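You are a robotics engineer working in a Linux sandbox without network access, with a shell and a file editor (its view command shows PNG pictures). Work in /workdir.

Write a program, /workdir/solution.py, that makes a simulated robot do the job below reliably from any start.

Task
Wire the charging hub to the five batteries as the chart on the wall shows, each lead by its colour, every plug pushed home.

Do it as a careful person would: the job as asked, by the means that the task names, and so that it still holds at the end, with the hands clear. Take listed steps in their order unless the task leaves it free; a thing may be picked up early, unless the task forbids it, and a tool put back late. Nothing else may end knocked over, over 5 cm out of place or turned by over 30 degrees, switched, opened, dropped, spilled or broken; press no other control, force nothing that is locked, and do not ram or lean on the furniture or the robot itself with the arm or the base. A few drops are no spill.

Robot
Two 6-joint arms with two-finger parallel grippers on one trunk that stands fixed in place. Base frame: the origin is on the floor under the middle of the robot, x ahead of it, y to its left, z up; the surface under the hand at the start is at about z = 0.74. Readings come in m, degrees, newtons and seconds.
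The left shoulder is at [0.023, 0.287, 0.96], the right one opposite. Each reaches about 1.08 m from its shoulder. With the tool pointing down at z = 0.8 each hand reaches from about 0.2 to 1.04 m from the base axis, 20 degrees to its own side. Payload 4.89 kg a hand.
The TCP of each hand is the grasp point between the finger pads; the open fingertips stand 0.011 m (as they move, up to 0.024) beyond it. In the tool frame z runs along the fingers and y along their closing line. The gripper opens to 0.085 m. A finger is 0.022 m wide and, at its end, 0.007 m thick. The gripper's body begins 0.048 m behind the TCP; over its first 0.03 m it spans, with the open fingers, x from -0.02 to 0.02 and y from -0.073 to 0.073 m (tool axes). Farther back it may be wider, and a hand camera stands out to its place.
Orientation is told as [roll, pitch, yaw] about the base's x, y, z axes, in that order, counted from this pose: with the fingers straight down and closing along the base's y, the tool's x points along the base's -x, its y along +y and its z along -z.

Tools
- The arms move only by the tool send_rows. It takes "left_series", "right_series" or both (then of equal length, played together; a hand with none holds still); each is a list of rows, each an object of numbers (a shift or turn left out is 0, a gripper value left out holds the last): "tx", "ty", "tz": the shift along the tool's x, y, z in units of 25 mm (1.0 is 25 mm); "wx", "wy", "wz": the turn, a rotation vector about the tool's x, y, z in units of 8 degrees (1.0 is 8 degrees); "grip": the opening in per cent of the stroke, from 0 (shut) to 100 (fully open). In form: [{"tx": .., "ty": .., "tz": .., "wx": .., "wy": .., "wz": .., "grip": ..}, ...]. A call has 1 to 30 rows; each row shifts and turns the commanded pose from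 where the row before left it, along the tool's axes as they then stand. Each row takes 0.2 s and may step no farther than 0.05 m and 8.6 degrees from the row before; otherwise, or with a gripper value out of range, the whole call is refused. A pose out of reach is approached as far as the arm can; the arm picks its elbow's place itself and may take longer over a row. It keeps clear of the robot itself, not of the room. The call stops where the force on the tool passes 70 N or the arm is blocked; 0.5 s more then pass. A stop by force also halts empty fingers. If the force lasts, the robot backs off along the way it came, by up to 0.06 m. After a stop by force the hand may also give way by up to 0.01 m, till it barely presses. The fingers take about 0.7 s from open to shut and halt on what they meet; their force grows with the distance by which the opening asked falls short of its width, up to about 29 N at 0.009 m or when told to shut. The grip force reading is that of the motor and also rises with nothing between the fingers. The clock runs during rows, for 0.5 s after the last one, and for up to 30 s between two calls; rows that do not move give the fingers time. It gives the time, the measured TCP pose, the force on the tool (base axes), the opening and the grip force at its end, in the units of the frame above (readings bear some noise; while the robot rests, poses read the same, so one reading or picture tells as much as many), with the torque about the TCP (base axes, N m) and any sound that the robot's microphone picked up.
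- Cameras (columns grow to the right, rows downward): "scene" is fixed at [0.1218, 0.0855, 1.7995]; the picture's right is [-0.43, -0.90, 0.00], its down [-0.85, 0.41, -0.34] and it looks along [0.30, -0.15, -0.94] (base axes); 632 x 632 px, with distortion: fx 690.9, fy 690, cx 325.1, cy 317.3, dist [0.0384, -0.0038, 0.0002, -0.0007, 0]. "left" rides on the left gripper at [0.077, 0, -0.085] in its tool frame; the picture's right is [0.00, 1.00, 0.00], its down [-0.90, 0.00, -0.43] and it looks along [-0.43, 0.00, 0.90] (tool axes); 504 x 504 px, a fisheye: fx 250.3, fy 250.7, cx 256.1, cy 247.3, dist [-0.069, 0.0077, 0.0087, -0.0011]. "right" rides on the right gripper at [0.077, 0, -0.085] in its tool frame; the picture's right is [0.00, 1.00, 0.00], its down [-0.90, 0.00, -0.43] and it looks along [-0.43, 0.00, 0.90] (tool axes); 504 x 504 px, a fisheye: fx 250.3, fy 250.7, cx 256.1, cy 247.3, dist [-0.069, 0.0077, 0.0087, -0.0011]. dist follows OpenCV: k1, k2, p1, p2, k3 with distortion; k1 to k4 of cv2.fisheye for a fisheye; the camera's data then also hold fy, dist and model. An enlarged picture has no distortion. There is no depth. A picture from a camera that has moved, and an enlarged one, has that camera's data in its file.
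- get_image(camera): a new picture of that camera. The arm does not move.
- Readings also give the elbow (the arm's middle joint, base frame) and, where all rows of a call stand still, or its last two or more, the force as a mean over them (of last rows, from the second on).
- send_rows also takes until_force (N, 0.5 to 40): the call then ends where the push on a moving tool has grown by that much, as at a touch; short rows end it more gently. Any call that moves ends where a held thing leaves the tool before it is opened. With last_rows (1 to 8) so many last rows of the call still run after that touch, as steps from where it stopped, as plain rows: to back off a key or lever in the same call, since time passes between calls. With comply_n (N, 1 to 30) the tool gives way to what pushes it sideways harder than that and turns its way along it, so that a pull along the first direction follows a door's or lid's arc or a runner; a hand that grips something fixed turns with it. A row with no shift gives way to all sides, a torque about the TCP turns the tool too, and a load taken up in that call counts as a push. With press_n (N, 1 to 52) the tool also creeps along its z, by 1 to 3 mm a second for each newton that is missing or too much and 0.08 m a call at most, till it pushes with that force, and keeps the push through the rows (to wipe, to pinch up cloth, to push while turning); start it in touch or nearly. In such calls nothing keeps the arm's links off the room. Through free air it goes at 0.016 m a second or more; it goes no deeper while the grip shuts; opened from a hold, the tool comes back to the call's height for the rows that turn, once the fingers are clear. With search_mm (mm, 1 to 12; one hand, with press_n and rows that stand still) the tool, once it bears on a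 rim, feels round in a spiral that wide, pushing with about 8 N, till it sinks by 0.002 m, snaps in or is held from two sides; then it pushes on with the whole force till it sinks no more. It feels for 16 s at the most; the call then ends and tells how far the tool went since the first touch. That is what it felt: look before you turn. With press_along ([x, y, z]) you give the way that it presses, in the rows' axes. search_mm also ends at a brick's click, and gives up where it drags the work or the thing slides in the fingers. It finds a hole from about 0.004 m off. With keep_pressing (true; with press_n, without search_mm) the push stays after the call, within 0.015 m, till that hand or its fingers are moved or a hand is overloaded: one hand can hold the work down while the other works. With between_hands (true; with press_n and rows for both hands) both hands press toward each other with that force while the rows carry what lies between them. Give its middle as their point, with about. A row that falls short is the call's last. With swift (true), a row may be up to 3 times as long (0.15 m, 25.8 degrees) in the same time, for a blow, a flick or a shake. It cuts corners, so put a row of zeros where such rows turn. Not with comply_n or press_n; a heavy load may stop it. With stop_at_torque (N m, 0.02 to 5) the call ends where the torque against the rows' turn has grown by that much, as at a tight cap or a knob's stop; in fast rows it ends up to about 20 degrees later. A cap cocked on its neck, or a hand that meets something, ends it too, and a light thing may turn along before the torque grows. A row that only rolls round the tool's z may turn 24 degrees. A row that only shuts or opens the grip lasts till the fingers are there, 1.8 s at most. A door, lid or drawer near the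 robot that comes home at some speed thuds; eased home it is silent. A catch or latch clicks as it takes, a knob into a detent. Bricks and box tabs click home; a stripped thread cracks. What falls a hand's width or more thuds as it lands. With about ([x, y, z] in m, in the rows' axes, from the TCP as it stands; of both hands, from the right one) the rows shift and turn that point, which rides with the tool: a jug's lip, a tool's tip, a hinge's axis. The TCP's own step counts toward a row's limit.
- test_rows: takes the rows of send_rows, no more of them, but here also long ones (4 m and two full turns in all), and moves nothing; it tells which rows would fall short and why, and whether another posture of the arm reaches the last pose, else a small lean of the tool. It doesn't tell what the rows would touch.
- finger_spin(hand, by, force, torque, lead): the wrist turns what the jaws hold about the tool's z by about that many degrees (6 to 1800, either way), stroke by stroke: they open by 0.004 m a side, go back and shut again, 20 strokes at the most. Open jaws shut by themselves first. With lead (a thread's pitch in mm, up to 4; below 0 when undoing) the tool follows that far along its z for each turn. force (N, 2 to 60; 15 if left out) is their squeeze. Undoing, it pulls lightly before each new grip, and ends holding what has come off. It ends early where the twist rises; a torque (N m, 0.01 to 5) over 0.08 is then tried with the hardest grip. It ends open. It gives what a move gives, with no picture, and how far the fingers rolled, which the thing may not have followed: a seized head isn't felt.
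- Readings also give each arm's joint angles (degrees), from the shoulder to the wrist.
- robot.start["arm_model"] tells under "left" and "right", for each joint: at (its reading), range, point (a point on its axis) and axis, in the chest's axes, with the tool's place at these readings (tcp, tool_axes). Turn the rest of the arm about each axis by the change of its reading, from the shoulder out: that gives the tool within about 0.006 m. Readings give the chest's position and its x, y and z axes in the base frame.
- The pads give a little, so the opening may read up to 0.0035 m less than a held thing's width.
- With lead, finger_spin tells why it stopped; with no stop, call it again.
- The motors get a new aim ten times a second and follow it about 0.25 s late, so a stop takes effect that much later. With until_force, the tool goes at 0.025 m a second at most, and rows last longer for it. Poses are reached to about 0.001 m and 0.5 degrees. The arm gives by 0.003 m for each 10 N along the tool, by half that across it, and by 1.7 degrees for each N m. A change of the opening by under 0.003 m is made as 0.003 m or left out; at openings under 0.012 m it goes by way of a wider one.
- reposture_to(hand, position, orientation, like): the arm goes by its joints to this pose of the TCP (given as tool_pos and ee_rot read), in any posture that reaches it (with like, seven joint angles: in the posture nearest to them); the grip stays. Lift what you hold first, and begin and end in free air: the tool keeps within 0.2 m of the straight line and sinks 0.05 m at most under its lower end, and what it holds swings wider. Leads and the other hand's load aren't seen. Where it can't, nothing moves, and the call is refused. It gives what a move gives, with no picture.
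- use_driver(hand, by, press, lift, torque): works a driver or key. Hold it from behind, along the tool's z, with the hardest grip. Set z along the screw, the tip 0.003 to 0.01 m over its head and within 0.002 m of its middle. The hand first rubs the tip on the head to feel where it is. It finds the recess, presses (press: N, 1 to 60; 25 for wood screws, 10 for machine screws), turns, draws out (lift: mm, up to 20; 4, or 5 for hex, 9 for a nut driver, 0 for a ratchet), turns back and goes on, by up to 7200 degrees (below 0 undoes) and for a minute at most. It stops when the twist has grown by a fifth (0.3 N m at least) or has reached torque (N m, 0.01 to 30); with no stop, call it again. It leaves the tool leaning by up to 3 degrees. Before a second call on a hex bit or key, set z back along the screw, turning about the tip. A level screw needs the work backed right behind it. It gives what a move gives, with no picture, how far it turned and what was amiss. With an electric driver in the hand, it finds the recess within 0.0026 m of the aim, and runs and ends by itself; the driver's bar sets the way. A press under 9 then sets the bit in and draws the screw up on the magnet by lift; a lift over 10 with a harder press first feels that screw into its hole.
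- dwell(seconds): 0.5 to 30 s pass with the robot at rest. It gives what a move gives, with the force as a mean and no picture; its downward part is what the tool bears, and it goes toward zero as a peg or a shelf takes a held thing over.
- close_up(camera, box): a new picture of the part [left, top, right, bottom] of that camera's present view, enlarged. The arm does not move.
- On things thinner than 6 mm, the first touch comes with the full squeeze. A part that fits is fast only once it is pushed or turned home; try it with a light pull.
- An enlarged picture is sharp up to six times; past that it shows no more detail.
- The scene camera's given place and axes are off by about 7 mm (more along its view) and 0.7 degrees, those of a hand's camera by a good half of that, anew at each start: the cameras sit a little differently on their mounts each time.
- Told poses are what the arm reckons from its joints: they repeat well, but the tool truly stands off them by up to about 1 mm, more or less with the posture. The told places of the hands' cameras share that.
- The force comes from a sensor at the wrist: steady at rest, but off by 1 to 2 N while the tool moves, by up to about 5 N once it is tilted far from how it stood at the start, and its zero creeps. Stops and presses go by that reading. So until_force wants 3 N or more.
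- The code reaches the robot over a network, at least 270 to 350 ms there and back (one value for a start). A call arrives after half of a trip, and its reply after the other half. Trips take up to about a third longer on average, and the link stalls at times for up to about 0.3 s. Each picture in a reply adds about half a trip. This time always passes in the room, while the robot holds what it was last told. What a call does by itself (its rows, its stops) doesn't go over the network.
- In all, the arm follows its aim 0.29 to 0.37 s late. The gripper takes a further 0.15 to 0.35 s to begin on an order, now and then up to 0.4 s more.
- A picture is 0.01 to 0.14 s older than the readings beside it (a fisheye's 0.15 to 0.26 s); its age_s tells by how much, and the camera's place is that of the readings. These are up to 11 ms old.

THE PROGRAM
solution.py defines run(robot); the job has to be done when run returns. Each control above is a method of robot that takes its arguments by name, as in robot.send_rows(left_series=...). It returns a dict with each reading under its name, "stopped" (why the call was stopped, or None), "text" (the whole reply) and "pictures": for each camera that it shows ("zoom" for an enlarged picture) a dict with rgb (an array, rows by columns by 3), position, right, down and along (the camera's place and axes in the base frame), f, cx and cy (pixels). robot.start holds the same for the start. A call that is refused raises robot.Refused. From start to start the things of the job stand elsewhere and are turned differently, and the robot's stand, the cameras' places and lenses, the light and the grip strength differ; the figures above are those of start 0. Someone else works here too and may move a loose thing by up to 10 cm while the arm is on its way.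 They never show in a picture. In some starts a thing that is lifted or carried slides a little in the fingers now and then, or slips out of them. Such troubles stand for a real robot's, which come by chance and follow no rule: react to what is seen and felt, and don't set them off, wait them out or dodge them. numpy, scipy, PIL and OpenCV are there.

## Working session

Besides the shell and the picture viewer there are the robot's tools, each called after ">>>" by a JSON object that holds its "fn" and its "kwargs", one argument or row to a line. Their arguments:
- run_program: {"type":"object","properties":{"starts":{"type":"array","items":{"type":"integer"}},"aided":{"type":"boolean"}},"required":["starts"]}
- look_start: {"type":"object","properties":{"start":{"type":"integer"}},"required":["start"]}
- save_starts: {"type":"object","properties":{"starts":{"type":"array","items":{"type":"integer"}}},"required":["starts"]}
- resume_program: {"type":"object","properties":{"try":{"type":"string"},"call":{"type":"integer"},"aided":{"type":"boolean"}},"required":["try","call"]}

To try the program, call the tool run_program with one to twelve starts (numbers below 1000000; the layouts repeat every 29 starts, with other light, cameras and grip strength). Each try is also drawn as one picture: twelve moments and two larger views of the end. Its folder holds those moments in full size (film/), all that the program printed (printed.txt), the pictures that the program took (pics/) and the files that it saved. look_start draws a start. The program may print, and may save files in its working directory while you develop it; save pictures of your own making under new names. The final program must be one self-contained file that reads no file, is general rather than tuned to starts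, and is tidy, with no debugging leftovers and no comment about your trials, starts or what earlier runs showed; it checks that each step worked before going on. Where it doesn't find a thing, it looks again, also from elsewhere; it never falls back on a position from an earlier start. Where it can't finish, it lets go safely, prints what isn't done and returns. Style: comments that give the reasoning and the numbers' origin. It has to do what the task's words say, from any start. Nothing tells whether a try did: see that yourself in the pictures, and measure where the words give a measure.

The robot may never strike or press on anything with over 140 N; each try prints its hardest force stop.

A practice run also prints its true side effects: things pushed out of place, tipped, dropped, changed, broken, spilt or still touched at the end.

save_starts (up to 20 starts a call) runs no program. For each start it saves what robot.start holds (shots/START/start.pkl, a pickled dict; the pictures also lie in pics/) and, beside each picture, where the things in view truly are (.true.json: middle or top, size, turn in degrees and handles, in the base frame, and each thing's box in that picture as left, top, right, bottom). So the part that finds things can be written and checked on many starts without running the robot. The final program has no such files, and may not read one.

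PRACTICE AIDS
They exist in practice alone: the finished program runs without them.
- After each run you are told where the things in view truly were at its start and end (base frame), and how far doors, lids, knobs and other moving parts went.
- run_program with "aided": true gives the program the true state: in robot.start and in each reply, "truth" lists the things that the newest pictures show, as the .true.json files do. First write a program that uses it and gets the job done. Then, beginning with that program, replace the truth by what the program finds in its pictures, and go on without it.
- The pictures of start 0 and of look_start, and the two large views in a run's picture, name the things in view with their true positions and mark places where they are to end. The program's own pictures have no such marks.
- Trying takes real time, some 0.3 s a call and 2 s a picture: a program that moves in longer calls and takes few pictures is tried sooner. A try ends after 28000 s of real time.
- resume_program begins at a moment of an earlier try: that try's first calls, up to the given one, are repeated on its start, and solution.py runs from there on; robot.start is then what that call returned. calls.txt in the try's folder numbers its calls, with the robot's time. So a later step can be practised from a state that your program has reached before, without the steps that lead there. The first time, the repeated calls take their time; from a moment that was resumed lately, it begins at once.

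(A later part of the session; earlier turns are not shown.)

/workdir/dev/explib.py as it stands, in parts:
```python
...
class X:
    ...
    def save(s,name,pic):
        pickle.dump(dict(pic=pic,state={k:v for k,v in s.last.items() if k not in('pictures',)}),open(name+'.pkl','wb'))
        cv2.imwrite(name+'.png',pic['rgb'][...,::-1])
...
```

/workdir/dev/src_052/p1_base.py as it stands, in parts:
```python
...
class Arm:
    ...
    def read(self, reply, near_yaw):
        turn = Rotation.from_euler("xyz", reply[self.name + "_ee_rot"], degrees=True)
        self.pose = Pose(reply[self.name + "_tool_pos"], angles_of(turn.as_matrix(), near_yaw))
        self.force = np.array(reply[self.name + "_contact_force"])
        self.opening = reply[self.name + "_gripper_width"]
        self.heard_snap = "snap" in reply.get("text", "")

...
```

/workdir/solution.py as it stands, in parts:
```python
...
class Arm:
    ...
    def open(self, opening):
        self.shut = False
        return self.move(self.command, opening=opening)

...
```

View /workdir/v/a.png

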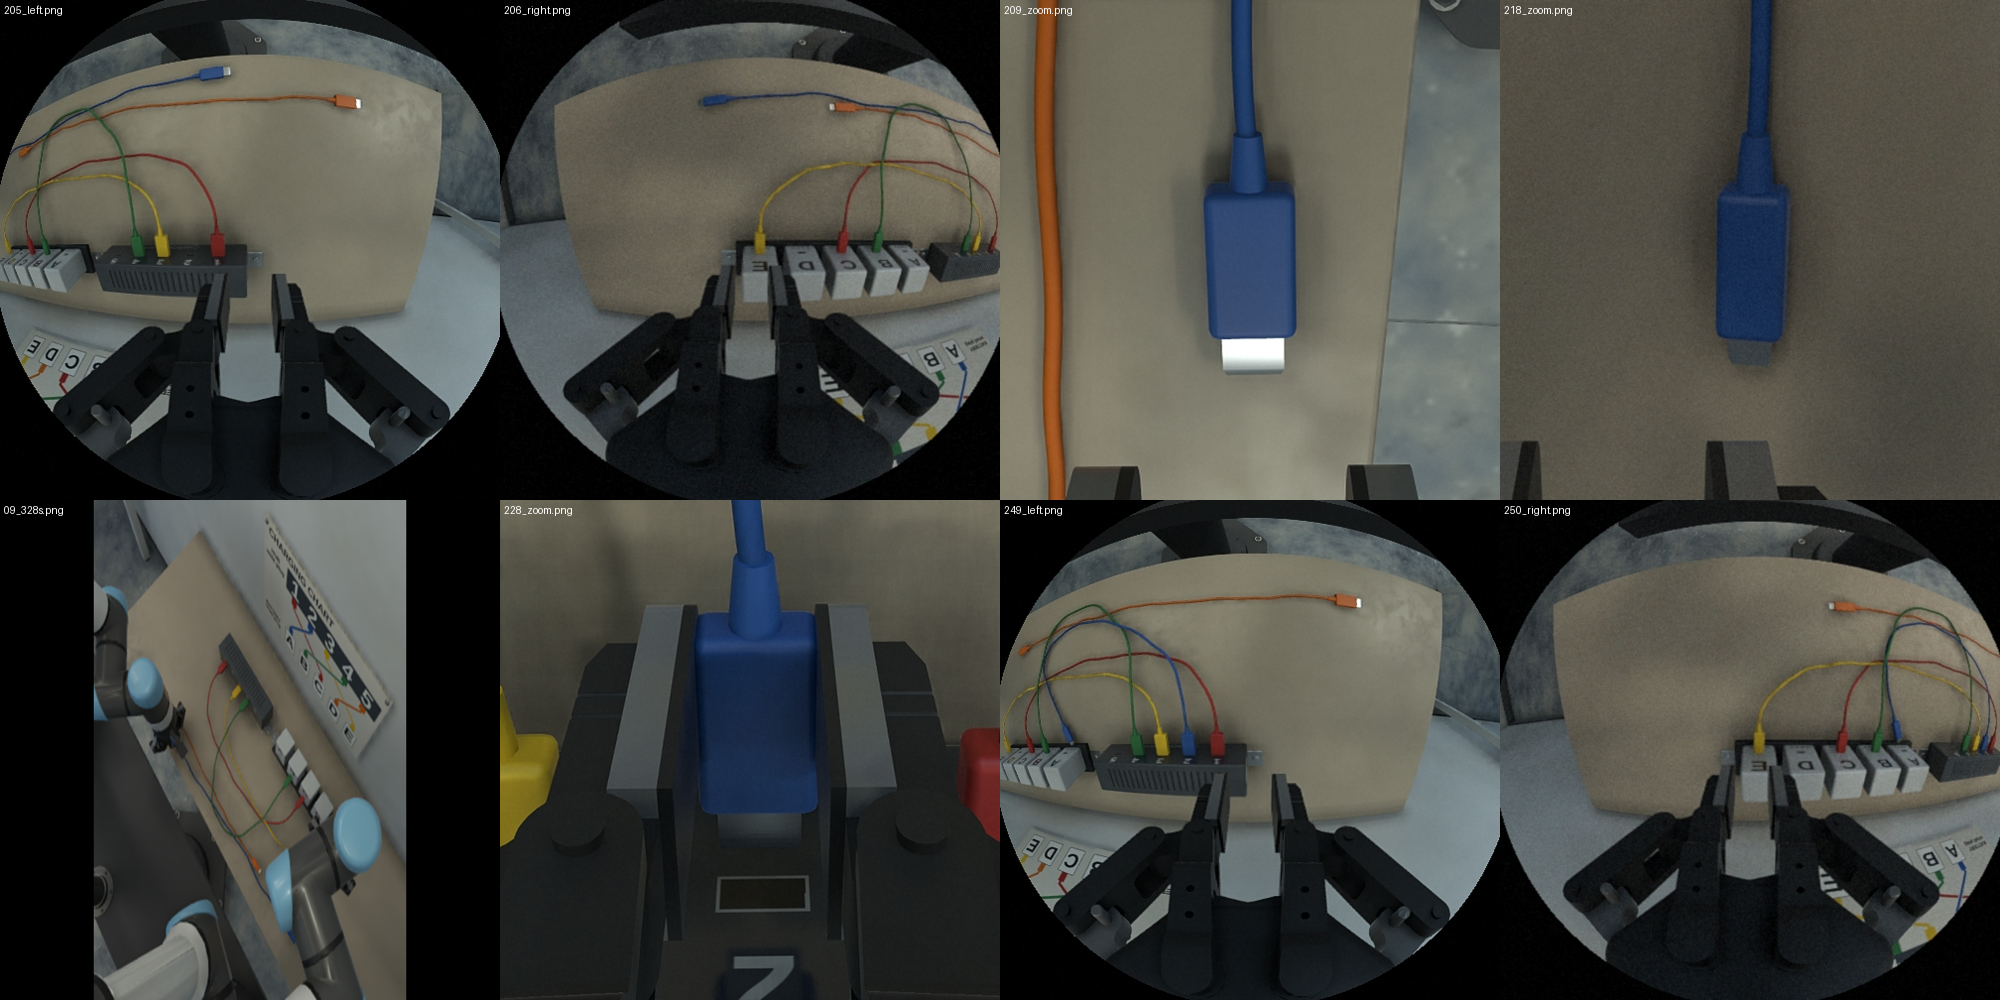

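```bash
cd /workdir; python - <<'E'
from PIL import Image, ImageDraw
import glob,os
d='runs/056_start229/'
fs=[d+'pics/239_zoom.png',d+'pics/251_zoom.png',d+'pics/254_zoom.png',glob.glob(d+'film/10*')[0],d+'pics/270_left.png',d+'pics/271_right.png',d+'pics/275_zoom.png',d+'pics/294_left.png']
ims=[Image.open(f).convert('RGB').resize((500,500)) for f in fs]
M=Image.new('RGB',(500*4,1000))
for i,im in enumerate(ims):
    ImageDraw.Draw(im).text((4,4),os.path.basename(fs[i]),fill='white'); M.paste(im,((i%4)*500,(i//4)*500))
M.save('v/a.png')
E
sed -n 1000,1330p solution.py
```

```text
        return sorted(self.arms.values(), key=lambda arm: -arm.side * point[1])

    def seated(self, key):
        """A plug as it sits when it is home."""
        row = self.ports[key[1]]
        return Plug(*key, row[self.chart[key]], turned(heading_of(row[0] - row[-1]) - 90))

    def anchor(self, key):
        """Where a plug's cord is fixed, if its other end is plugged in or in the other hand."""
        other = other_end(key)
        if other in self.plugged:
            return self.seated(other).tail
        both_hold = all(arm.holds(BODY_THICKNESS) for arm in self.arms.values())
        return self.arms[other[1]].pose.position if both_hold else None

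    def course(self, colour):
        """Points along a lead as it will lie once it is wired.

        From the two plugs its springy cord runs in about half an ellipse, whose
        arc is 2 (a^1.5 + b^1.5)^(2/3); 15 mm go into the drop to the bench.
        """
        ends = [self.seated((colour, kind)) for kind in KINDS]
        half = (ends[0].tail - ends[1].tail) / 2
        depth = (((CORD_LENGTH - 0.015) / 2) ** 1.5 - np.linalg.norm(half) ** 1.5) ** (2 / 3)
        phase = np.linspace(0, np.pi, 60)[:, None]
        arc = ends[1].tail + half * (1 + np.cos(phase)) - depth * np.sin(phase) * X
        return np.vstack([arc, *(end.middle for end in ends)])

    # Looking at the leads

    def survey(self, **lookout):
        """The plugs that lie loose on the bench; also notes which sit in their ports."""
        self.withdraw(**lookout)
        level = self.bench + 0.006      # between the tops of cords and of plugs
        x, y, _ = self.middle
        self.top = TopView([arm.look() for arm in self.arms.values()], (x - 0.11, y, level),
                           (1.26, 0.4), 0.0015, bare=(x - BENCH_DEPTH + 0.008, x - 0.015))
        in_port = {}
        for key in self.chart:
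            seated = self.seated(key)
            body = [self.top.shows_at(seated.ahead(-back)) for back in (0.008, 0.016, 0.024)]
            shows = np.median(self.top.sample(self.top.strength[key[0]], body)) > 0.5
            if shows != (key in self.plugged):
                self.check_port(key)    # a tug on its cord may have pulled it out
            if key in self.plugged:
                in_port[key] = body[1]
        self.loose = []
        for colour in COLOURS:
            wanted = [kind for kind in KINDS if (colour, kind) not in self.plugged]
            plugs = [plug for plug in (self.top.plugs(colour) if wanted else [])
                     if all(np.linalg.norm(plug.middle - place) > 0.02
                            for key, place in in_port.items() if key[0] == colour)][:len(wanted)]
            if len(plugs) == len(wanted):
                plugs.sort(key=lambda plug: (plug.kind is SMALL, -plug.front[1]))
                plugs = [replace(plug, kind=kind) for plug, kind in zip(plugs, wanted)]
            self.loose += plugs
        return [plug for plug in self.loose if self.tries[plug.key] < MAX_TRIES]

    def hidden_plugs(self):
        """Stand-ins for plugs that don't show, placed where their cords are lost."""
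        plugs = []
        for key in self.chart.keys() - self.plugged:
            if other_end(key) in self.plugged and self.tries[key] < MAX_TRIES:
                for place in self.top.trace_cord(self.seated(other_end(key)))[-1:]:
                    axes = turned(place.heading + 180)
                    front = place.point + (BODY_LENGTH + SLEEVE_LENGTH) * axes[:, 0]
                    plugs.append(Plug(*key, front, axes))
        return plugs

    def loose_plugs(self):
        """The plugs still to be worked on; if none shows, look from higher up as well."""
        if len(self.plugged) == len(self.chart):
            return []
        return self.survey() or self.survey(back=0.02, out=0.02, height=0.32) or self.hidden_plugs()

    def examine(self, arm, plug):
        """The plug as an enlarged picture shows it, with that picture from above."""
        view = arm.zoom(plug.middle, 0.045)
        top = TopView([view], np.append(plug.middle[:2], self.bench + 0.006), (0.12, 0.12), 0.001)
        rough = min(top.plugs(plug.colour), default=None,
                    key=lambda seen: np.linalg.norm(seen.front - plug.front))
        kinds = [kind for kind in KINDS if (plug.colour, kind) not in self.plugged]
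        return rough and fit_loose_plug(view, rough, kinds, self.bench), top

    def check_port(self, key):
        """The plug as it sits in its port, or None.

        The guess is a plug that has stopped before its snap, 3 mm short; from
        there its reflection in the hub's face doesn't mislead the fit.  If that
        fits badly, another lead may have levered the plug askew.
        """
        straight = self.seated(key).moved(-0.0035 * X)
        view = self.arms[key[1]].zoom(straight.middle, 0.035)
        fits = []
        for twist in (0, 14, -14, 28, -28):
            guess = replace(straight, axes=turned(straight.heading + twist))
            fits.append(Outline(view, guess).fit(guess, IN_PORT))
            if fits[-1][1] > 0.6:
                break
        plug, share = max(fits, key=itemgetter(1))
        if share < 0.35:
            self.plugged.discard(key)
            return None
        self.plugged.add(key)
        return plug

    def inspect(self):
        """Look closely at all ports; true if every plug is there and home."""
        self.withdraw()
        move_together({arm: [looking_at(self.ports[kind][2], 0.2, 0, 28)]
                       for kind, arm in self.arms.items()}, STROKE)
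        self.short = {plug.key: plug for plug in map(self.check_port, self.chart)
                      if plug and not self.is_home(plug)}
        return len(self.plugged) == len(self.chart) and not self.short

    def is_home(self, plug):
        """Whether it sits deep and straight, within twice what a picture can tell."""
        seated = self.seated(plug.key)
        return ((seated.front - plug.front)[0] < 0.0012
                and abs(plug.heading - seated.heading) < 4.5 and abs(plug.pitch) < 8)

    # Planning

    def clearance(self, pose, opening):
        """How far the hand stays from wall, trunk, hub, batteries and plugs in their ports."""
        # Boxes are: x from, x to, middle y, half length, height.
        boxes = [(self.middle[0] + WALL_DISTANCE, np.inf, 0.0, np.inf, np.inf),
                 (-np.inf, TRUNK_FRONT, 0.0, np.inf, TRUNK_TOP - self.bench)]
        for kind, ports in self.ports.items():
            length, depth, height = kind.box
            x, y, _ = ports[2]
            boxes.append((x, x + depth, y, length / 2, height))
            if kind is SMALL:       # the batteries stand in a low tray
                boxes.append((x - 0.005, x + depth, y, length / 2 + 0.012, 0.012))
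        for key in self.plugged:
            x, y, _ = self.seated(key).front
            boxes += [(x - BODY_LENGTH - 0.001, x, y, key[1].width / 2, PORT_HEIGHT + 0.0045),
                      (x - BODY_LENGTH - SLEEVE_LENGTH, x, y, 0.003, PORT_HEIGHT + 0.003)]
        x, y, z = (pose.point(gripper_points(opening)) - self.bench * Z).T
        return min(np.max([near - x, x - far, abs(y - middle) - half, z - top], axis=0).min()
                   for near, far, middle, half, top in boxes)

    def holds_at(self, arm, point, yaws, slants, opening, height=0.0):
        """The holds round a point, at these yaws and (tilt, lean), that have room."""
        for tilt, lean in slants:
            for yaw in yaws:
                # A leaning pad grips with its low corner, so that must come to the point.
                place = point + 0.0002 * lean * turned(yaw)[:, 0]
                pose = standing_on(self.bench + height, place, (yaw, tilt, lean), opening)
                if arm.has_room(pose) and self.clearance(pose, opening) > 0.0025:
                    yield Hold(arm, pose, opening)

    def grips(self, plug, top=None):
        """The holds that are fit for plugging in, the best first.

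        Tilting the hand clears hub and batteries, tilting or leaning it keeps
        the wrist off the shoulder.  But a tilt lifts one finger: past max_tilt,
        or with the other one standing on a cord, it squeezes the plug out.  Only
        the full tilt lifts that finger over a cord on its own side.
        """
        blocked, cord_at_left, cord_at_right = top.crowding(plug) if top else (False,) * 3
        if blocked or plug.on_its_side:
            return []
        slants, tilt = [(0, 0)], plug.kind.max_tilt
        if cord_at_left != cord_at_right:
            slants += [(tilt if cord_at_left else -tilt, 0)]
        elif not cord_at_left:
            slants += [(share * tilt, 0) for share in (0.55, -0.55, 1, -1)]
            slants += [(tilt, lean) for lean in (14, 27) for tilt in (0, 8, -8)]
        yaws, sign = [plug.heading], np.sign(plug.heading)
        if abs(plug.heading) > 120:
            # The last joint ends near half a turn: go round the other way, or stay
            # 10 degrees short, which the play between the fingers allows.
            yaws += [plug.heading - sign * less for less in (360, 10, 350)]
        return list(self.holds_at(self.arms[plug.kind], plug.ahead(-GRIP_PLACE), yaws, slants,
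                                  plug.kind.width + 2 * GRIP_PLAY))

    def pinches(self, plug, top=None):
        """Rough holds that will do to move a plug, those clear of other leads first.

        Askew, leaning far or the other way round, the hand finds room nearly
        everywhere.  The fingertips stay 2 mm up, since they grow by that much as
        they shut, or else high enough to pass over a cord.
        """
        top, holds = top or self.top, []
        foreign = top.foreign(plug.colour)
        obstacles = foreign + 10 * top.thick(foreign)       # fingers can't stand on a plug
        slants = [(0, lean) for lean in (0, 20, -20, 30, -30, -40, -50)]
        # More skew would catch it by two corners; 16 mm along, the pads still have 10 mm of it.
        offsets = (0, 0), (0, -9), (0, 9), (25, 0), (-25, 0), (0, -16), (0, 16)
        for (skew, along), turn in product(offsets, (0, 180)):
            yaw = (plug.heading + skew + turn + 180) % 360 - 180
            point = plug.middle + 0.001 * along * plug.axes[:, 0]
            opening = plug.kind.width + 2 * GRIP_PLAY + 0.0005 * abs(skew)
            clutter = top.cut_out(obstacles, top.shows_at(point), yaw,
                                  (2 * PAD_HALF_WIDTH, opening + 2 * PAD_THICKNESS)).mean()
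            if clutter < 0.15 and abs(yaw) < 160:       # one cord covers about 0.1
                height = OVER_CORD if clutter > 0.02 else 0.002
                holds += [(round(25 * clutter), hold) for hold in self.holds_at(
                    self.arms_for(point)[0], point, [yaw], slants, opening, height)]
        return [hold for _, hold in sorted(holds, key=itemgetter(0))]

    def presses(self, plug, top=None):
        """Holds with the fingertips on top of a plug that lies near the ports or the trunk.

        Turned this way the hand is narrow enough to come within 20.5 mm of them.
        """
        way, distance = self.way_out(plug.middle)
        if way is None or plug.on_its_side:
            return []
        points = [plug.middle + along * plug.axes[:, 0] - min(0.004, distance - 0.0205) * way
                  for along in (0.0, -0.008, 0.008)]
        return [hold for arm in self.arms_for(plug.middle) for point in points
                for hold in self.holds_at(arm, point, [0], [(0, 0)], 0.006, BODY_THICKNESS)]

    def way_out(self, point):
        """The way from the ports or the trunk, if a point is near them, and its distance."""
        to_face, to_trunk = self.distance_to_face(point), point[0] - TRUNK_FRONT
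        if to_trunk < NEAR_TRUNK:
            return X, to_trunk
        return -X if to_face < NEAR_FACE else None, to_face

    def distance_to_face(self, point):
        """From a point to the nearer of hub and batteries, if it lies before one."""
        return min([ports[2][0] - point[0] for kind, ports in self.ports.items()
                    if abs(point[1] - ports[2][1]) < kind.box[0] / 2 + 0.035], default=1.0)

    def harm(self, first, then):
        """How much harder it makes the work to wire one lead before another.

        Each is given as its loose plugs.  The weights only rank the reasons.
        """
        colour, other = first[0].colour, then[0].colour
        course = self.course(colour)
        # A later lead has to come up round the earlier ones.  So those go first that have
        # little slack or are half done, unless they make no headway.
        harm = (6 * max(0.0, np.ptp(self.course(other)[:, 1]) - np.ptp(course[:, 1]))
                + 4 * any((other, kind) in self.plugged for kind in KINDS)
                + max(0, *(self.tries[plug.key] - MAX_TRIES // 3 for plug in first)))
        for plug in then:
            # It may get buried, which is worst near the ports.
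            near = self.distance_to_face(plug.middle) < NEAR_FACE + 0.015
            harm += (5 if near else 2) * covering(course, plug.ahead(-GRIP_PLACE))
            # Its cord may have to go round the other's plug, and near the ports it levers that out.
            port, own = self.seated((colour, plug.kind)).front, self.seated(plug.key).front
            side = self.arms[plug.kind].side
            wraps = side * own[1] < side * port[1] < side * plug.middle[1]
            harm += (1 + wraps) * np.interp((port - plug.middle)[0], (0.04, 0.14), (1.5, 0))
        for plug in first:      # the other lead may lie on top, or where the fingers must go
            blocked, *cords = self.top.crowding(plug, other)
            covered_at = self.top.covered_at(plug, then)
            harm += (np.interp(covered_at, (0.05, 0.15, CORD_LENGTH, 1), (2.5, 0.6, 0.6, 0))
                     + 3 * blocked + 0.7 * any(cords))
        return harm

    def next_lead(self, loose):
        """The loose plugs of the lead that begins the least harmful order of leads."""
        leads = {plug.colour: [end for end in loose if end.colour == plug.colour] for plug in loose}
        harms = {(a, b): self.harm(leads[a], leads[b]) for a, b in permutations(leads, 2)}
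        best = min(permutations(leads),
                   key=lambda order: sum(harms[pair] for pair in combinations(order, 2)))
        return leads[best[0]]

    def drawbacks(self, plug, places):
        """How bad each of these places on the bench would be for the plug."""
        foreign, pixel = self.top.foreign(plug.colour), self.top.resolution
        clutter = cv2.GaussianBlur(foreign, (0, 0), 0.014 / pixel)
        to_plugs = pixel * cv2.distanceTransform(
            (self.top.thick(foreign) == 0).astype(np.uint8), cv2.DIST_L2, 5)
        clutter += 8 * (0.04 - to_plugs).clip(0)        # leave room for the fingers
        arm = self.arms[plug.kind]
        upright, tilted = (np.array([arm.has_room(Pose(place + ahead * X)) for place in places])
                           for ahead in (-0.015, 0.02))
        to_face = np.array([self.distance_to_face(place) for place in places])
        to_edge = places[:, 0] - self.middle[0] + BENCH_DEPTH
        to_come = {colour for colour, _ in self.chart.keys() - self.plugged} - {plug.colour}
        # Of the leads to come, it has to evade above all those that would cover it where it is.
        covers = sum(covering(course, places)
                     * (0.3 + 0.5 * covering(course, plug.ahead(-GRIP_PLACE)))
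                     for course in map(self.course, to_come))
        return (4 * self.top.sample(clutter, places) + covers
                + 0.1 * ~upright + 2 * ~(upright | tilted)
                + 30 * (NEAR_FACE + 0.02 - to_face).clip(0) + 30 * (0.05 - to_edge).clip(0))

    def free_places(self, plug):
        """Places on the bench where the plug would be easy to grip, the best first.

        A cord that is fixed at its other end twists as it loops, and so rolls
        the plug over; drawn nearly straight, it turns the plug back.
        """
        x, y = np.meshgrid(self.middle[0] - np.arange(0.085, 0.21, 0.015),
                           self.middle[1] + np.arange(-0.42, 0.42, 0.015))
        level = np.full(x.size, self.bench + BODY_THICKNESS / 2)
        places = np.column_stack([x.ravel(), y.ravel(), level])
        costs = self.drawbacks(plug, places) + np.linalg.norm(places - plug.middle, axis=1)
        for end in self.loose:
            if end.key == other_end(plug.key):      # neither loop the cord nor drag that end along
                span = np.linalg.norm(places - end.tail, axis=1) / CORD_LENGTH
                costs += 2 * (0.86 - span).clip(0) + 2.5 * (span - 1.04).clip(0)
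        anchor = self.anchor(plug.key)
        if anchor is not None:
            span = np.linalg.norm(places - anchor, axis=1) / CORD_LENGTH
            costs += (3.0 if abs(plug.roll) > 12 else 0.7) * (0.86 - span).clip(0)
            costs[span > 0.92] = np.inf
        return places[np.argsort(costs)][:np.isfinite(costs).sum()]

    # Moving

    def raised(self, pose):
        return pose.at_height(max(pose.position[2], self.bench + TRAVEL_HEIGHT))

    def hover(self, pose):
        """Above a pose, where neither fingers nor trunk hide what lies at it from the camera."""
        yaw, _, lean = pose.angles
        pose = pose.shifted(0.0018 * max(-lean, 0) * turned(yaw)[:, 0])
        return self.raised(pose.shifted(max(TRUNK_FRONT - pose.point(CAMERA_PLACE)[0], 0) * X))

    def across(self, arm, goal):
        """The path from where a hand is, up to travel height and on to a pose."""
        start = self.raised(arm.command)
        return start, *arm.detour(start, goal), goal

    def withdraw(self, back=0.07, out=0.12, height=0.23):
        """Lift both hands clear, to where each sees its half of the bench."""
        paths = {}
        for kind, arm in self.arms.items():
            x, y, _ = self.ports[kind][2]
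            lookout = Pose((x - back, y + arm.side * out, self.bench + height))
            if arm.command.gap(lookout) > 0.01:
                paths[arm] = self.across(arm, lookout)
        if paths:
```

View /workdir/v/a.png

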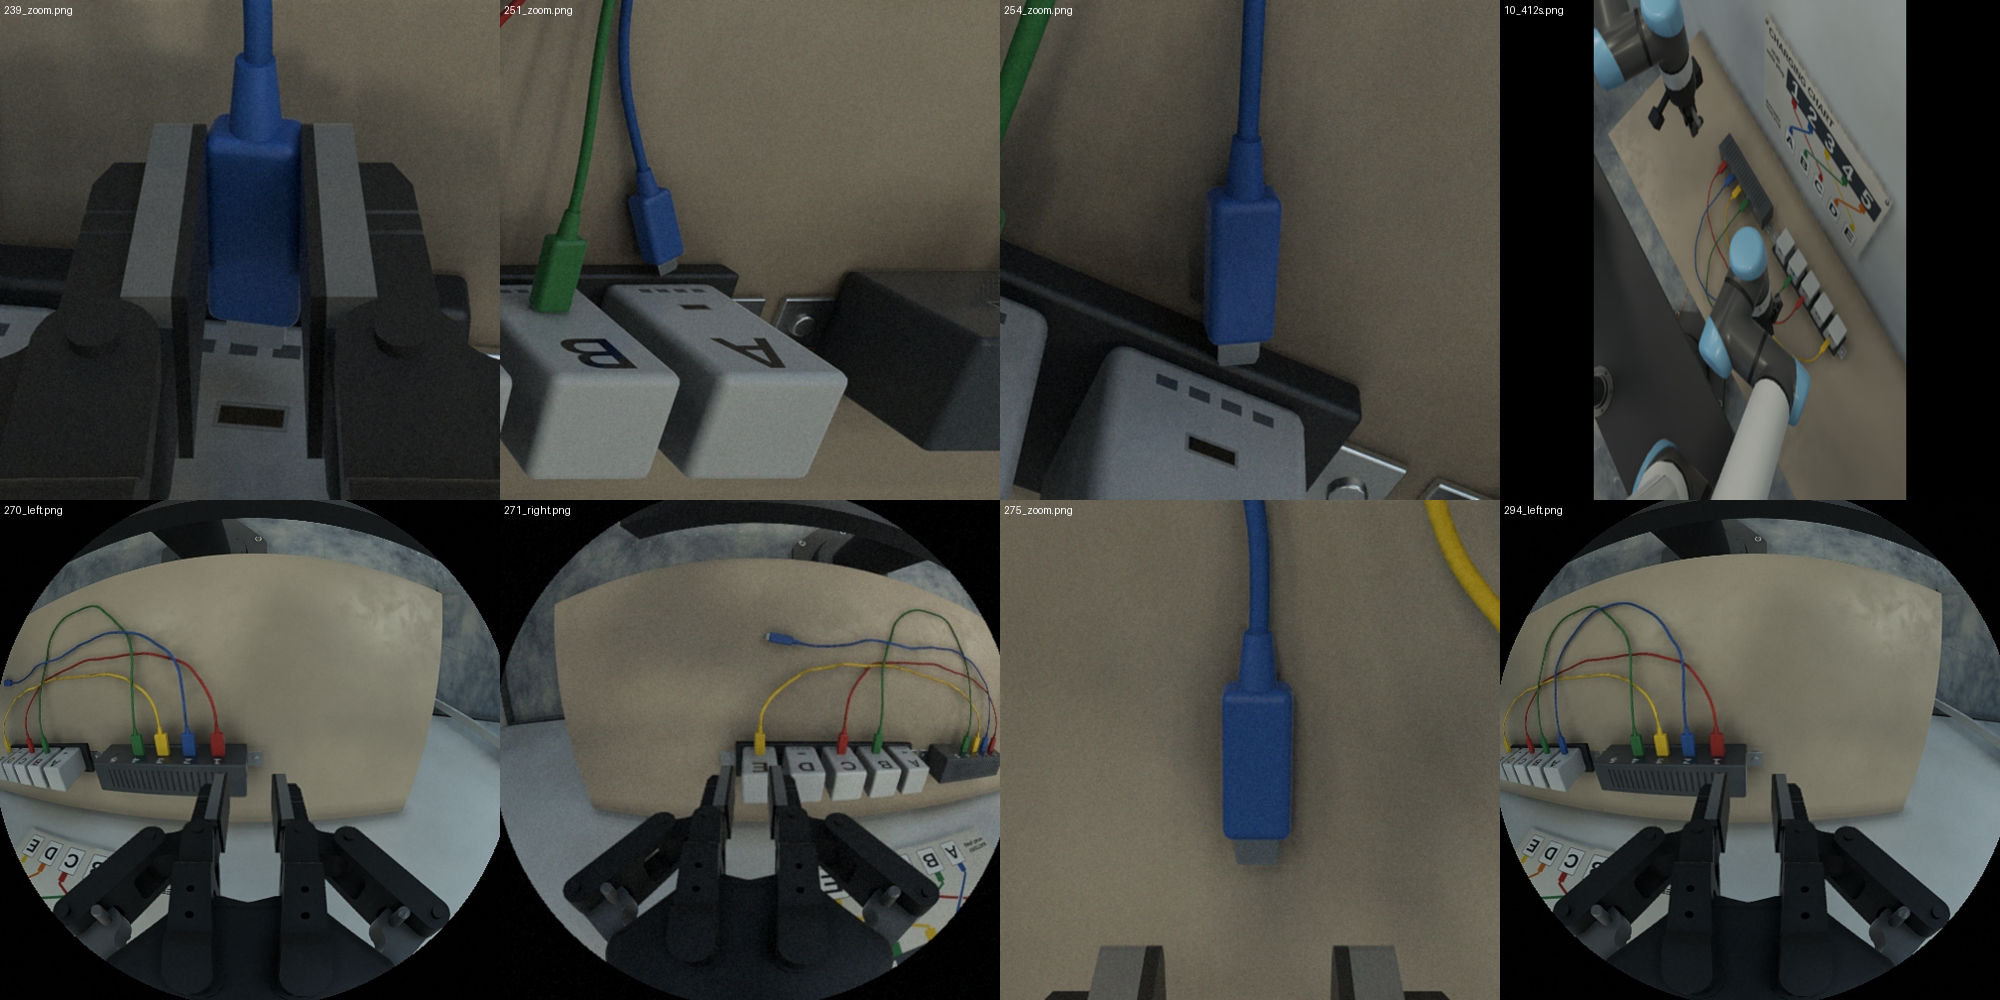

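```bash
cd /workdir; cat dev/pushes.py; cat dev/dbg.py; cat dev/f.sh
```

```text
import sys,re
for f in sys.argv[1:]:
  print('==',f); line=''
  for l in open(f+'/log.txt'):
    if 'plug_in l' in l or 'plug_in r' in l: line=l[:12]+re.search(r'<(\w+ \w+)',l).group(1)+' '+re.search(r'a\[.*\]',l).group(0)+': '
    elif 'plug_in ->' in l: print(line,l.split('->')[1].strip())
    elif 'snap' in l: line+='SNAP '
    else:
        m=re.search(r' ([\d.]+) (False|True) tip \[\s*(\S+)\s+(\S+)\s+([^\]\s]+)',l[12:])
        if m: f=m.group(1); line+= (f'(ref {m.group(3)}) ' if f=='4.0000' else f'{f}N:{m.group(3)} ')

import sys as _sys
def _fmt(v):
    if isinstance(v,Plug): return f'<{v.colour} {v.kind.name} {np.round(v.middle*1000,1)} a{np.round([v.heading,v.roll,v.pitch],1)}>'
    if isinstance(v,Pose): return f'<{np.round(v.position*1000,1)} {np.round(v.angles,1)}>'
    if isinstance(v,Arm): return v.name
    if isinstance(v,Kind): return v.name
    if isinstance(v,(View,TopView)): return '_'
    if isinstance(v,(tuple,list)): return '('+', '.join(map(_fmt,v))+')'
    if isinstance(v,(float,np.floating)): return f'{v:.4f}'
    return str(v)
_D=[0]; _J=[None]
def _say(*a): print(f'{_J[0].robot.n:4d} {_J[0].robot.t:6.1f} '+'  '*_D[0]+' '.join(map(_fmt,a)),flush=True)
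def _trace(cls,name,before=True,extra=None):
    f=getattr(cls,name)
    def g(self,*a,**k):
        if before: _say(name,*a)
        _D[0]+=1
        try: r=f(self,*a,**k)
        finally: _D[0]-=1
        _say(name,'->',r,*(extra(self,a,r) if extra else ())); return r
    setattr(cls,name,g)
def _true(p):
    t=_TRUTH.get(f'{p.colour} {p.kind.name} plug')
    if not t: return ()
    return ('err',np.round(((p.tip+p.tail)/2-t['centre'])*1000,1),'true yaw',(t['yaw']+270)%360-180,'tilt',t['tilt'],t['foot_top_z'])
_zoom,_look=Arm.zoom,Arm.look
def _z(self,p,r):
    v=_zoom(self,p,r); v.name=keep(_sys._getframe(1).f_code.co_name.strip('<>'),v,err=self.mount_error,chroma=self.bench_chroma,pose=(self.pose.position,self.pose.angles),point=p,bench=_J[0].bench); return v
def _l(self):
    v=_look(self); j=_J[0]; v.name=keep('look_'+self.name,v,err=self.mount_error,chroma=self.bench_chroma,ports={k.name:p for k,p in j.ports.items()},home=[(c,k.name) for c,k in j.plugged],chart={(c,k.name):n for (c,k),n in j.chart.items()}); return v
Arm.zoom,Arm.look=_z,_l
def _draw(view,p,guess,**kw):
    im=view.rgb.copy()
    for q in p.solids()[:2]: cv2.polylines(im,[cv2.convexHull((view.project(q)*16).astype(np.int32))],True,(255,255,255),1,cv2.LINE_AA,4)
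    cv2.imwrite(view.name+'.jpg',im[...,::-1])
    d=_pk.load(open(view.name+'.pkl','rb')); d['guess']=(guess.colour,guess.kind.name,guess.front,guess.axes); d.update(kw); _pk.dump(d,open(view.name+'.pkl','wb'))
_fit=Outline.fit; _best=[0]
def _f(self,guess,spread,contact=None):
    p,s=_fit(self,guess,spread,contact)
    if spread is LYING or spread is TUMBLED: p.__dict__['share']=s
    else:
        _say('fit',self.view.name,p,round(s,2),'moved',np.round((p.front-guess.front)@guess.axes*1000,1),*_true(p)); _draw(self.view,p,guess)
    return p,s
Outline.fit=_f
_fl=fit_loose_plug
def fit_loose_plug(view,rough,kinds,bench):
    p=_fl(view,rough,kinds,bench)
    if p: _say('loose',view.name,p,round(p.__dict__.get('share',0),2),*_true(p))
    else: _say('loose NONE',view.name,rough)
    _draw(view,p or rough,rough,kinds=[k.name for k in kinds]); return p
_fp=find_port
def find_port(view,kind,guess,reach,margin=0.003):
    r=_fp(view,kind,guess,reach,margin)
    if margin<0.003: _say('port',None if r is None else np.round((r-guess)*1000,2))
    return r
_mv=Arm.move
def _m(self,*path,**k):
    r=_mv(self,*path,**k); fr=_sys._getframe(1)
    if fr.f_code.co_name in('shift','relax'): fr=fr.f_back
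    who=fr.f_code.co_name
    if who=='open' and fr.f_back.f_code.co_name in('seize','<genexpr>'): _say('light ->',self.opening,'asked',k['opening'],'force',_J[0].robot.last.get(self.name+'_grip_force'))
    elif who=='close': _say('close ->',self.opening,_J[0].robot.last.get(self.name+'_grip_force'),'z',round((self.pose.position[2]-FINGERTIP-_J[0].bench)*1000,1))
    elif who in('push_home','plug_in'):
        L=(fr if who=='plug_in' else fr.f_back).f_locals
        if L['held']: _say(' ',k.get('until_force',''),r,'tip',np.round((L['held'].carried(ORIGIN,self.pose).tip-L['port'])*1000,1),np.round(self.pose.angles,1),'F',self.force,self.opening)
    elif not r and 'until_force' not in k: _say('MOVE FAILED',who,self,self.pose,path[-1],self.force)
    elif not r and who in('carry','tow'): _say('FORCE STOP',who,self,self.pose,path[-1],self.force)
    return r
Arm.move=_m
_mt=move_together
def move_together(paths,*a,**k):
    r=_mt(paths,*a,**k)
    if len(paths)==2 and all(a.shut for a in paths): _say('joint',r,*[x for a in paths for x in (a.pose,a.force,a.opening)])
    return r
_cr=Arm.can_reach
def _c(self,*p):
    r=_cr(self,*p)
    if not r: _say('NO REACH',self,p[-1],[v[:150] for k,v in _J[0].robot.last.items() if 'fall short' in k])
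    return r
Arm.can_reach=_c
_trace(Job,'next_lead',False)
for _n in('pick_up','put_down','drag_out','tow','plug_in','inspect','move_aside','plug_in_again','hidden_plugs','tip_over'): _trace(Job,_n)
_trace(Job,'touch_down',False,lambda s,a,r:(a[0],a[1]))
_trace(Job,'carry',False,lambda s,a,r:(a[2],))
_trace(Job,'find_ports',False,lambda s,a,r:([p[[0,4]].ravel() for p in s.ports.values()],[x.mount_error for x in s.arms.values()]))
_trace(Job,'find_chart',False,lambda s,a,r:(''.join(f'{c[0]}{k.labels[n]} ' for (c,k),n in sorted(s.chart.items())),))
_sv=Job.survey
def _s(self,**k):
    r=_sv(self,**k)
    _say('survey',f'v{_N[0]:03d} real {_time.time()-_T0:.0f}',' '.join(f'{p.colour[0]}{p.kind.name[0].upper()}({(p.middle[0]-self.middle[0])*1000:.0f},{p.middle[1]*1000:.0f},{p.heading:.0f})' for p in r),'' if len(r)+len(self.plugged)==10 else 'MISSING')
    return r
Job.survey=_s
_run=run
def run(robot):
    robot=Spy(robot); init=Job.__init__
    def i(self,r): init(self,r); _J[0]=self
    Job.__init__=i
    import io,contextlib
    log=open('log.txt','w'); real=_sys.stdout
    try:
        with contextlib.redirect_stdout(log): _run(robot)
    finally:
        log.close(); T=open('log.txt').read(); j=_J[0]
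        print('home',len(j.plugged-j.short.keys()),'steps',sum(j.tries.values()),'drags',T.count('drag_out -> True'),'tows',T.count('tow -> True'),'putdowns',T.count('put_down ->'),'asides',T.count('move_aside -> True'),'snaps',T.count('heard: snap'),'pops',T.count('heard: pop'),'failedmoves',T.count('MOVE FAILED'),'real',round(_time.time()-_T0))
        for l in T.split('\n'):
            if l.startswith('Not done') or l.startswith('Stopped') or 'STOPPED' in l: print(l[:170])
f () 
{ 
    sed -E 's/ +/ /g; s/0000//g; s/\[ /[/g; s/true yaw/ty/' runs/$1/log.txt | awk -v a=$2 -v b=$3 '{n=($1=="[call")?$2:$1} n>=a && n<=b' | cut -c1-${4:-175} | grep -v " port \[\|survey\|next_lead"
}
```

```bash
cd /workdir; cat > dev/nosnap.py <<'E'
import re,glob,sys
rows=[]
for fn in sorted(sum([glob.glob(f'runs/{p}_*/log.txt') for p in sys.argv[1:]],[])):
    L=open(fn).read().split('\n'); cur=None
    for i,l in enumerate(L):
        if re.search(r'plug_in (left|right) ',l):
            m=re.search(r'<(\w+ \w+) .*a\[(.*?)\]',l); cur=dict(run=fn.split('/')[1],call=int(l[:4]),plug=m.group(1),held=m.group(2),lines=[],snap=False,fits=[])
        elif cur is not None:
            if 'plug_in ->' in l:
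                cur['ok']='True' in l; cur['after']=L[i+1:]; rows.append(cur); cur=None
            else:
                cur['lines'].append(l)
                if 'snap' in l: cur['snap']=True
print(len(rows),'plug_ins; ok',sum(r['ok'] for r in rows),'ok without snap',sum(r['ok'] and not r['snap'] for r in rows),'not ok',sum(not r['ok'] for r in rows))
for r in rows:
    if r['ok'] and not r['snap']:
        again=[l for l in r['after'] if re.search(r'(plug_in_again|pick_up|move_aside|drag_out|tow) .*<'+r['plug'],l) and '->' not in l]
        print('==',r['run'],r['call'],r['plug'],r['held'],'REDONE' if again else 'stayed')
        for l in r['lines']:
            l=re.sub(' +',' ',l)
            if ' fit ' in l or 'tip [' in l or 'heard' in l: print('    ',l[:190])
E
python dev/nosnap.py 042 043 045 049 051 052
```

```text
743 plug_ins; ok 730 ok without snap 4 not ok 13
== 042_start43 206 orange wide   0.1  -3.7 -26.7 REDONE
      209 350.5 fit v048_measure_hold <orange wide [455.2 19. 772.5] a[-0.6 -2.7 0.3]> 0.8200 moved [ 0.1 -0.6 0.3] err [0.7 0. 0.5] true yaw -1.0000 tilt 90 (0.7670, 0.7770)
      210 352.4 True tip [-5.8 0.3 0.2] [ 0.4 6.5 26.4] F [-1.5 0.7 -2.1] 0.0175
      211 353.6 True tip [-3.4 -0. 0.5] [ 0.5 6.4 26.5] F [-2. 1.2 -1.8] 0.0175
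      212 357.1 12 False tip [ 5.7 0. -0.6] [ 0.3 6.4 25.9] F [-1.4 1.1 -2. ] 0.0172
      213 361.3 31 True tip [16.3 -0.3 -1.2] [ 0.2 6.3 25.2] F [-21.7 0.9 -0.9] 0.0172
      214 362.5 True tip [16.3 -0.2 -1.1] [ 0.2 6.3 25.3] F [-2.5 0.7 -1.2] 0.0172
      215 364.1 6 False tip [13.4 -0.2 -1.3] [ 0.1 6.4 25.1] F [-5.3 1.8 -0.6] 0.0172
== 043_start76 172 blue small -0.2  6.2  0.7 REDONE
      176 307.8 fit v048_measure_hold <blue small [409.2 -1.7 775.2] a[-0.4 7.1 -1.1]> 0.7700 moved [-0.4 0.8 -0.6] err [-0.8 0.3 -0.8] true yaw 0.0000 tilt 89 (0.7700, 0.7810)
      177 309.9 True tip [-5.7 0.3 0.6] [ -0.3 -13.1 0.8] F [ 0.1 -0.5 -0.9] 0.0136
      178 311.1 True tip [-3.8 -0.3 -0.3] [ -0.3 -13.1 0.8] F [ 0.5 0.4 -0.7] 0.0136
      179 313.9 12 False tip [ 1.8 -0. -0.1] [ -0.1 -13.2 0.1] F [-0.6 -0.2 -0.8] 0.0136
      180 318.1 31 False tip [ 8.4 -0.5 -2.3] [ 0.2 -13.3 -1.1] F [-29.2 0.6 2.3] 0.0139
      181 319.3 True tip [ 8.7 -0.5 -2.2] [ 0.2 -13.1 -1.1] F [-0.3 -0.1 -1. ] 0.0139
      182 320.9 6 False tip [ 8.5 -0.5 -2.3] [ 0.2 -13.3 -1.4] F [ 0.4 -0.6 -1. ] 0.0139
== 045_start95 274 blue wide  -0.   -3.9 -27.4 REDONE
      277 487.4 fit v061_measure_hold <blue wide [407.1 233.1 772.8] a[ 0.1 -3.3 0.9]> 0.8300 moved [ 2. -0.4 0.5] err [ 2.6 0.1 -0.2] true yaw 0.0000 tilt 91 (0.7670, 0.7780)
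      278 489.4 True tip [-5.7 -0.5 -0.4] [ 0.4 7. 26.2] F [-0.5 -0.3 -0.1] 0.0175
      279 490.5 True tip [-2.7 0.6 0.8] [ 0.5 6.9 26.3] F [ 0. -0.9 -0.5] 0.0175
      280 494.1 12 False tip [7.5 0.4 0.1] [ 0.5 7.1 26.4] F [-0.4 -0.6 -0.1] 0.0173
      281 498.3 31 True tip [17.5 0.4 -1.5] [ 0.2 7. 25. ] F [-20.8 -0.6 0.7] 0.0173
      282 499.5 True tip [17.6 0.3 -1.6] [ 0.2 6.9 25. ] F [-0.8 0.5 0.1] 0.0173
      283 501.1 6 False tip [16.4 0.1 -1.6] [ 0.2 6.9 25.2] F [-1.9 -0.5 -0.2] 0.0173
== 052_start191 179 blue small -0.1  6.2  0.6 REDONE
      183 308.6 fit v043_measure_hold <blue small [411. -3. 775.1] a[-0.3 5.8 -0.4]> 0.7600 moved [ 1.1 0.5 -0.4] err [ 1. -0. 0.1] true yaw 0.0000 tilt 89 (0.7700, 0.7800)
      184 310.4 True tip [-5.8 0. 0.1] [ -0.1 -12. 0.2] F [ 0.9 -0.1 -1.4] 0.0135
      185 311.5 True tip [-3. 0.1 -0.3] [ -0.1 -11.9 0.2] F [ 0.9 -0.9 -2. ] 0.0135
      186 314.2 12 False tip [ 2.3 0.3 -0. ] [ -0.2 -12. -0. ] F [ 0.6 -0.7 -1.4] 0.0135
      187 318.3 31 False tip [ 9.7 0.3 -1.7] [ 0.1 -12. -1.6] F [-25.8 -0.3 0.3] 0.0135
      188 319.4 True tip [ 9.8 0.2 -1.7] [ 0. -11.8 -1.6] F [ 0.1 0. -2.2] 0.0135
      189 320.9 6 False tip [ 9.7 0.3 -1.7] [ 0.1 -11.8 -1.6] F [ 1.1 -0.2 -1.1] 0.0135
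```

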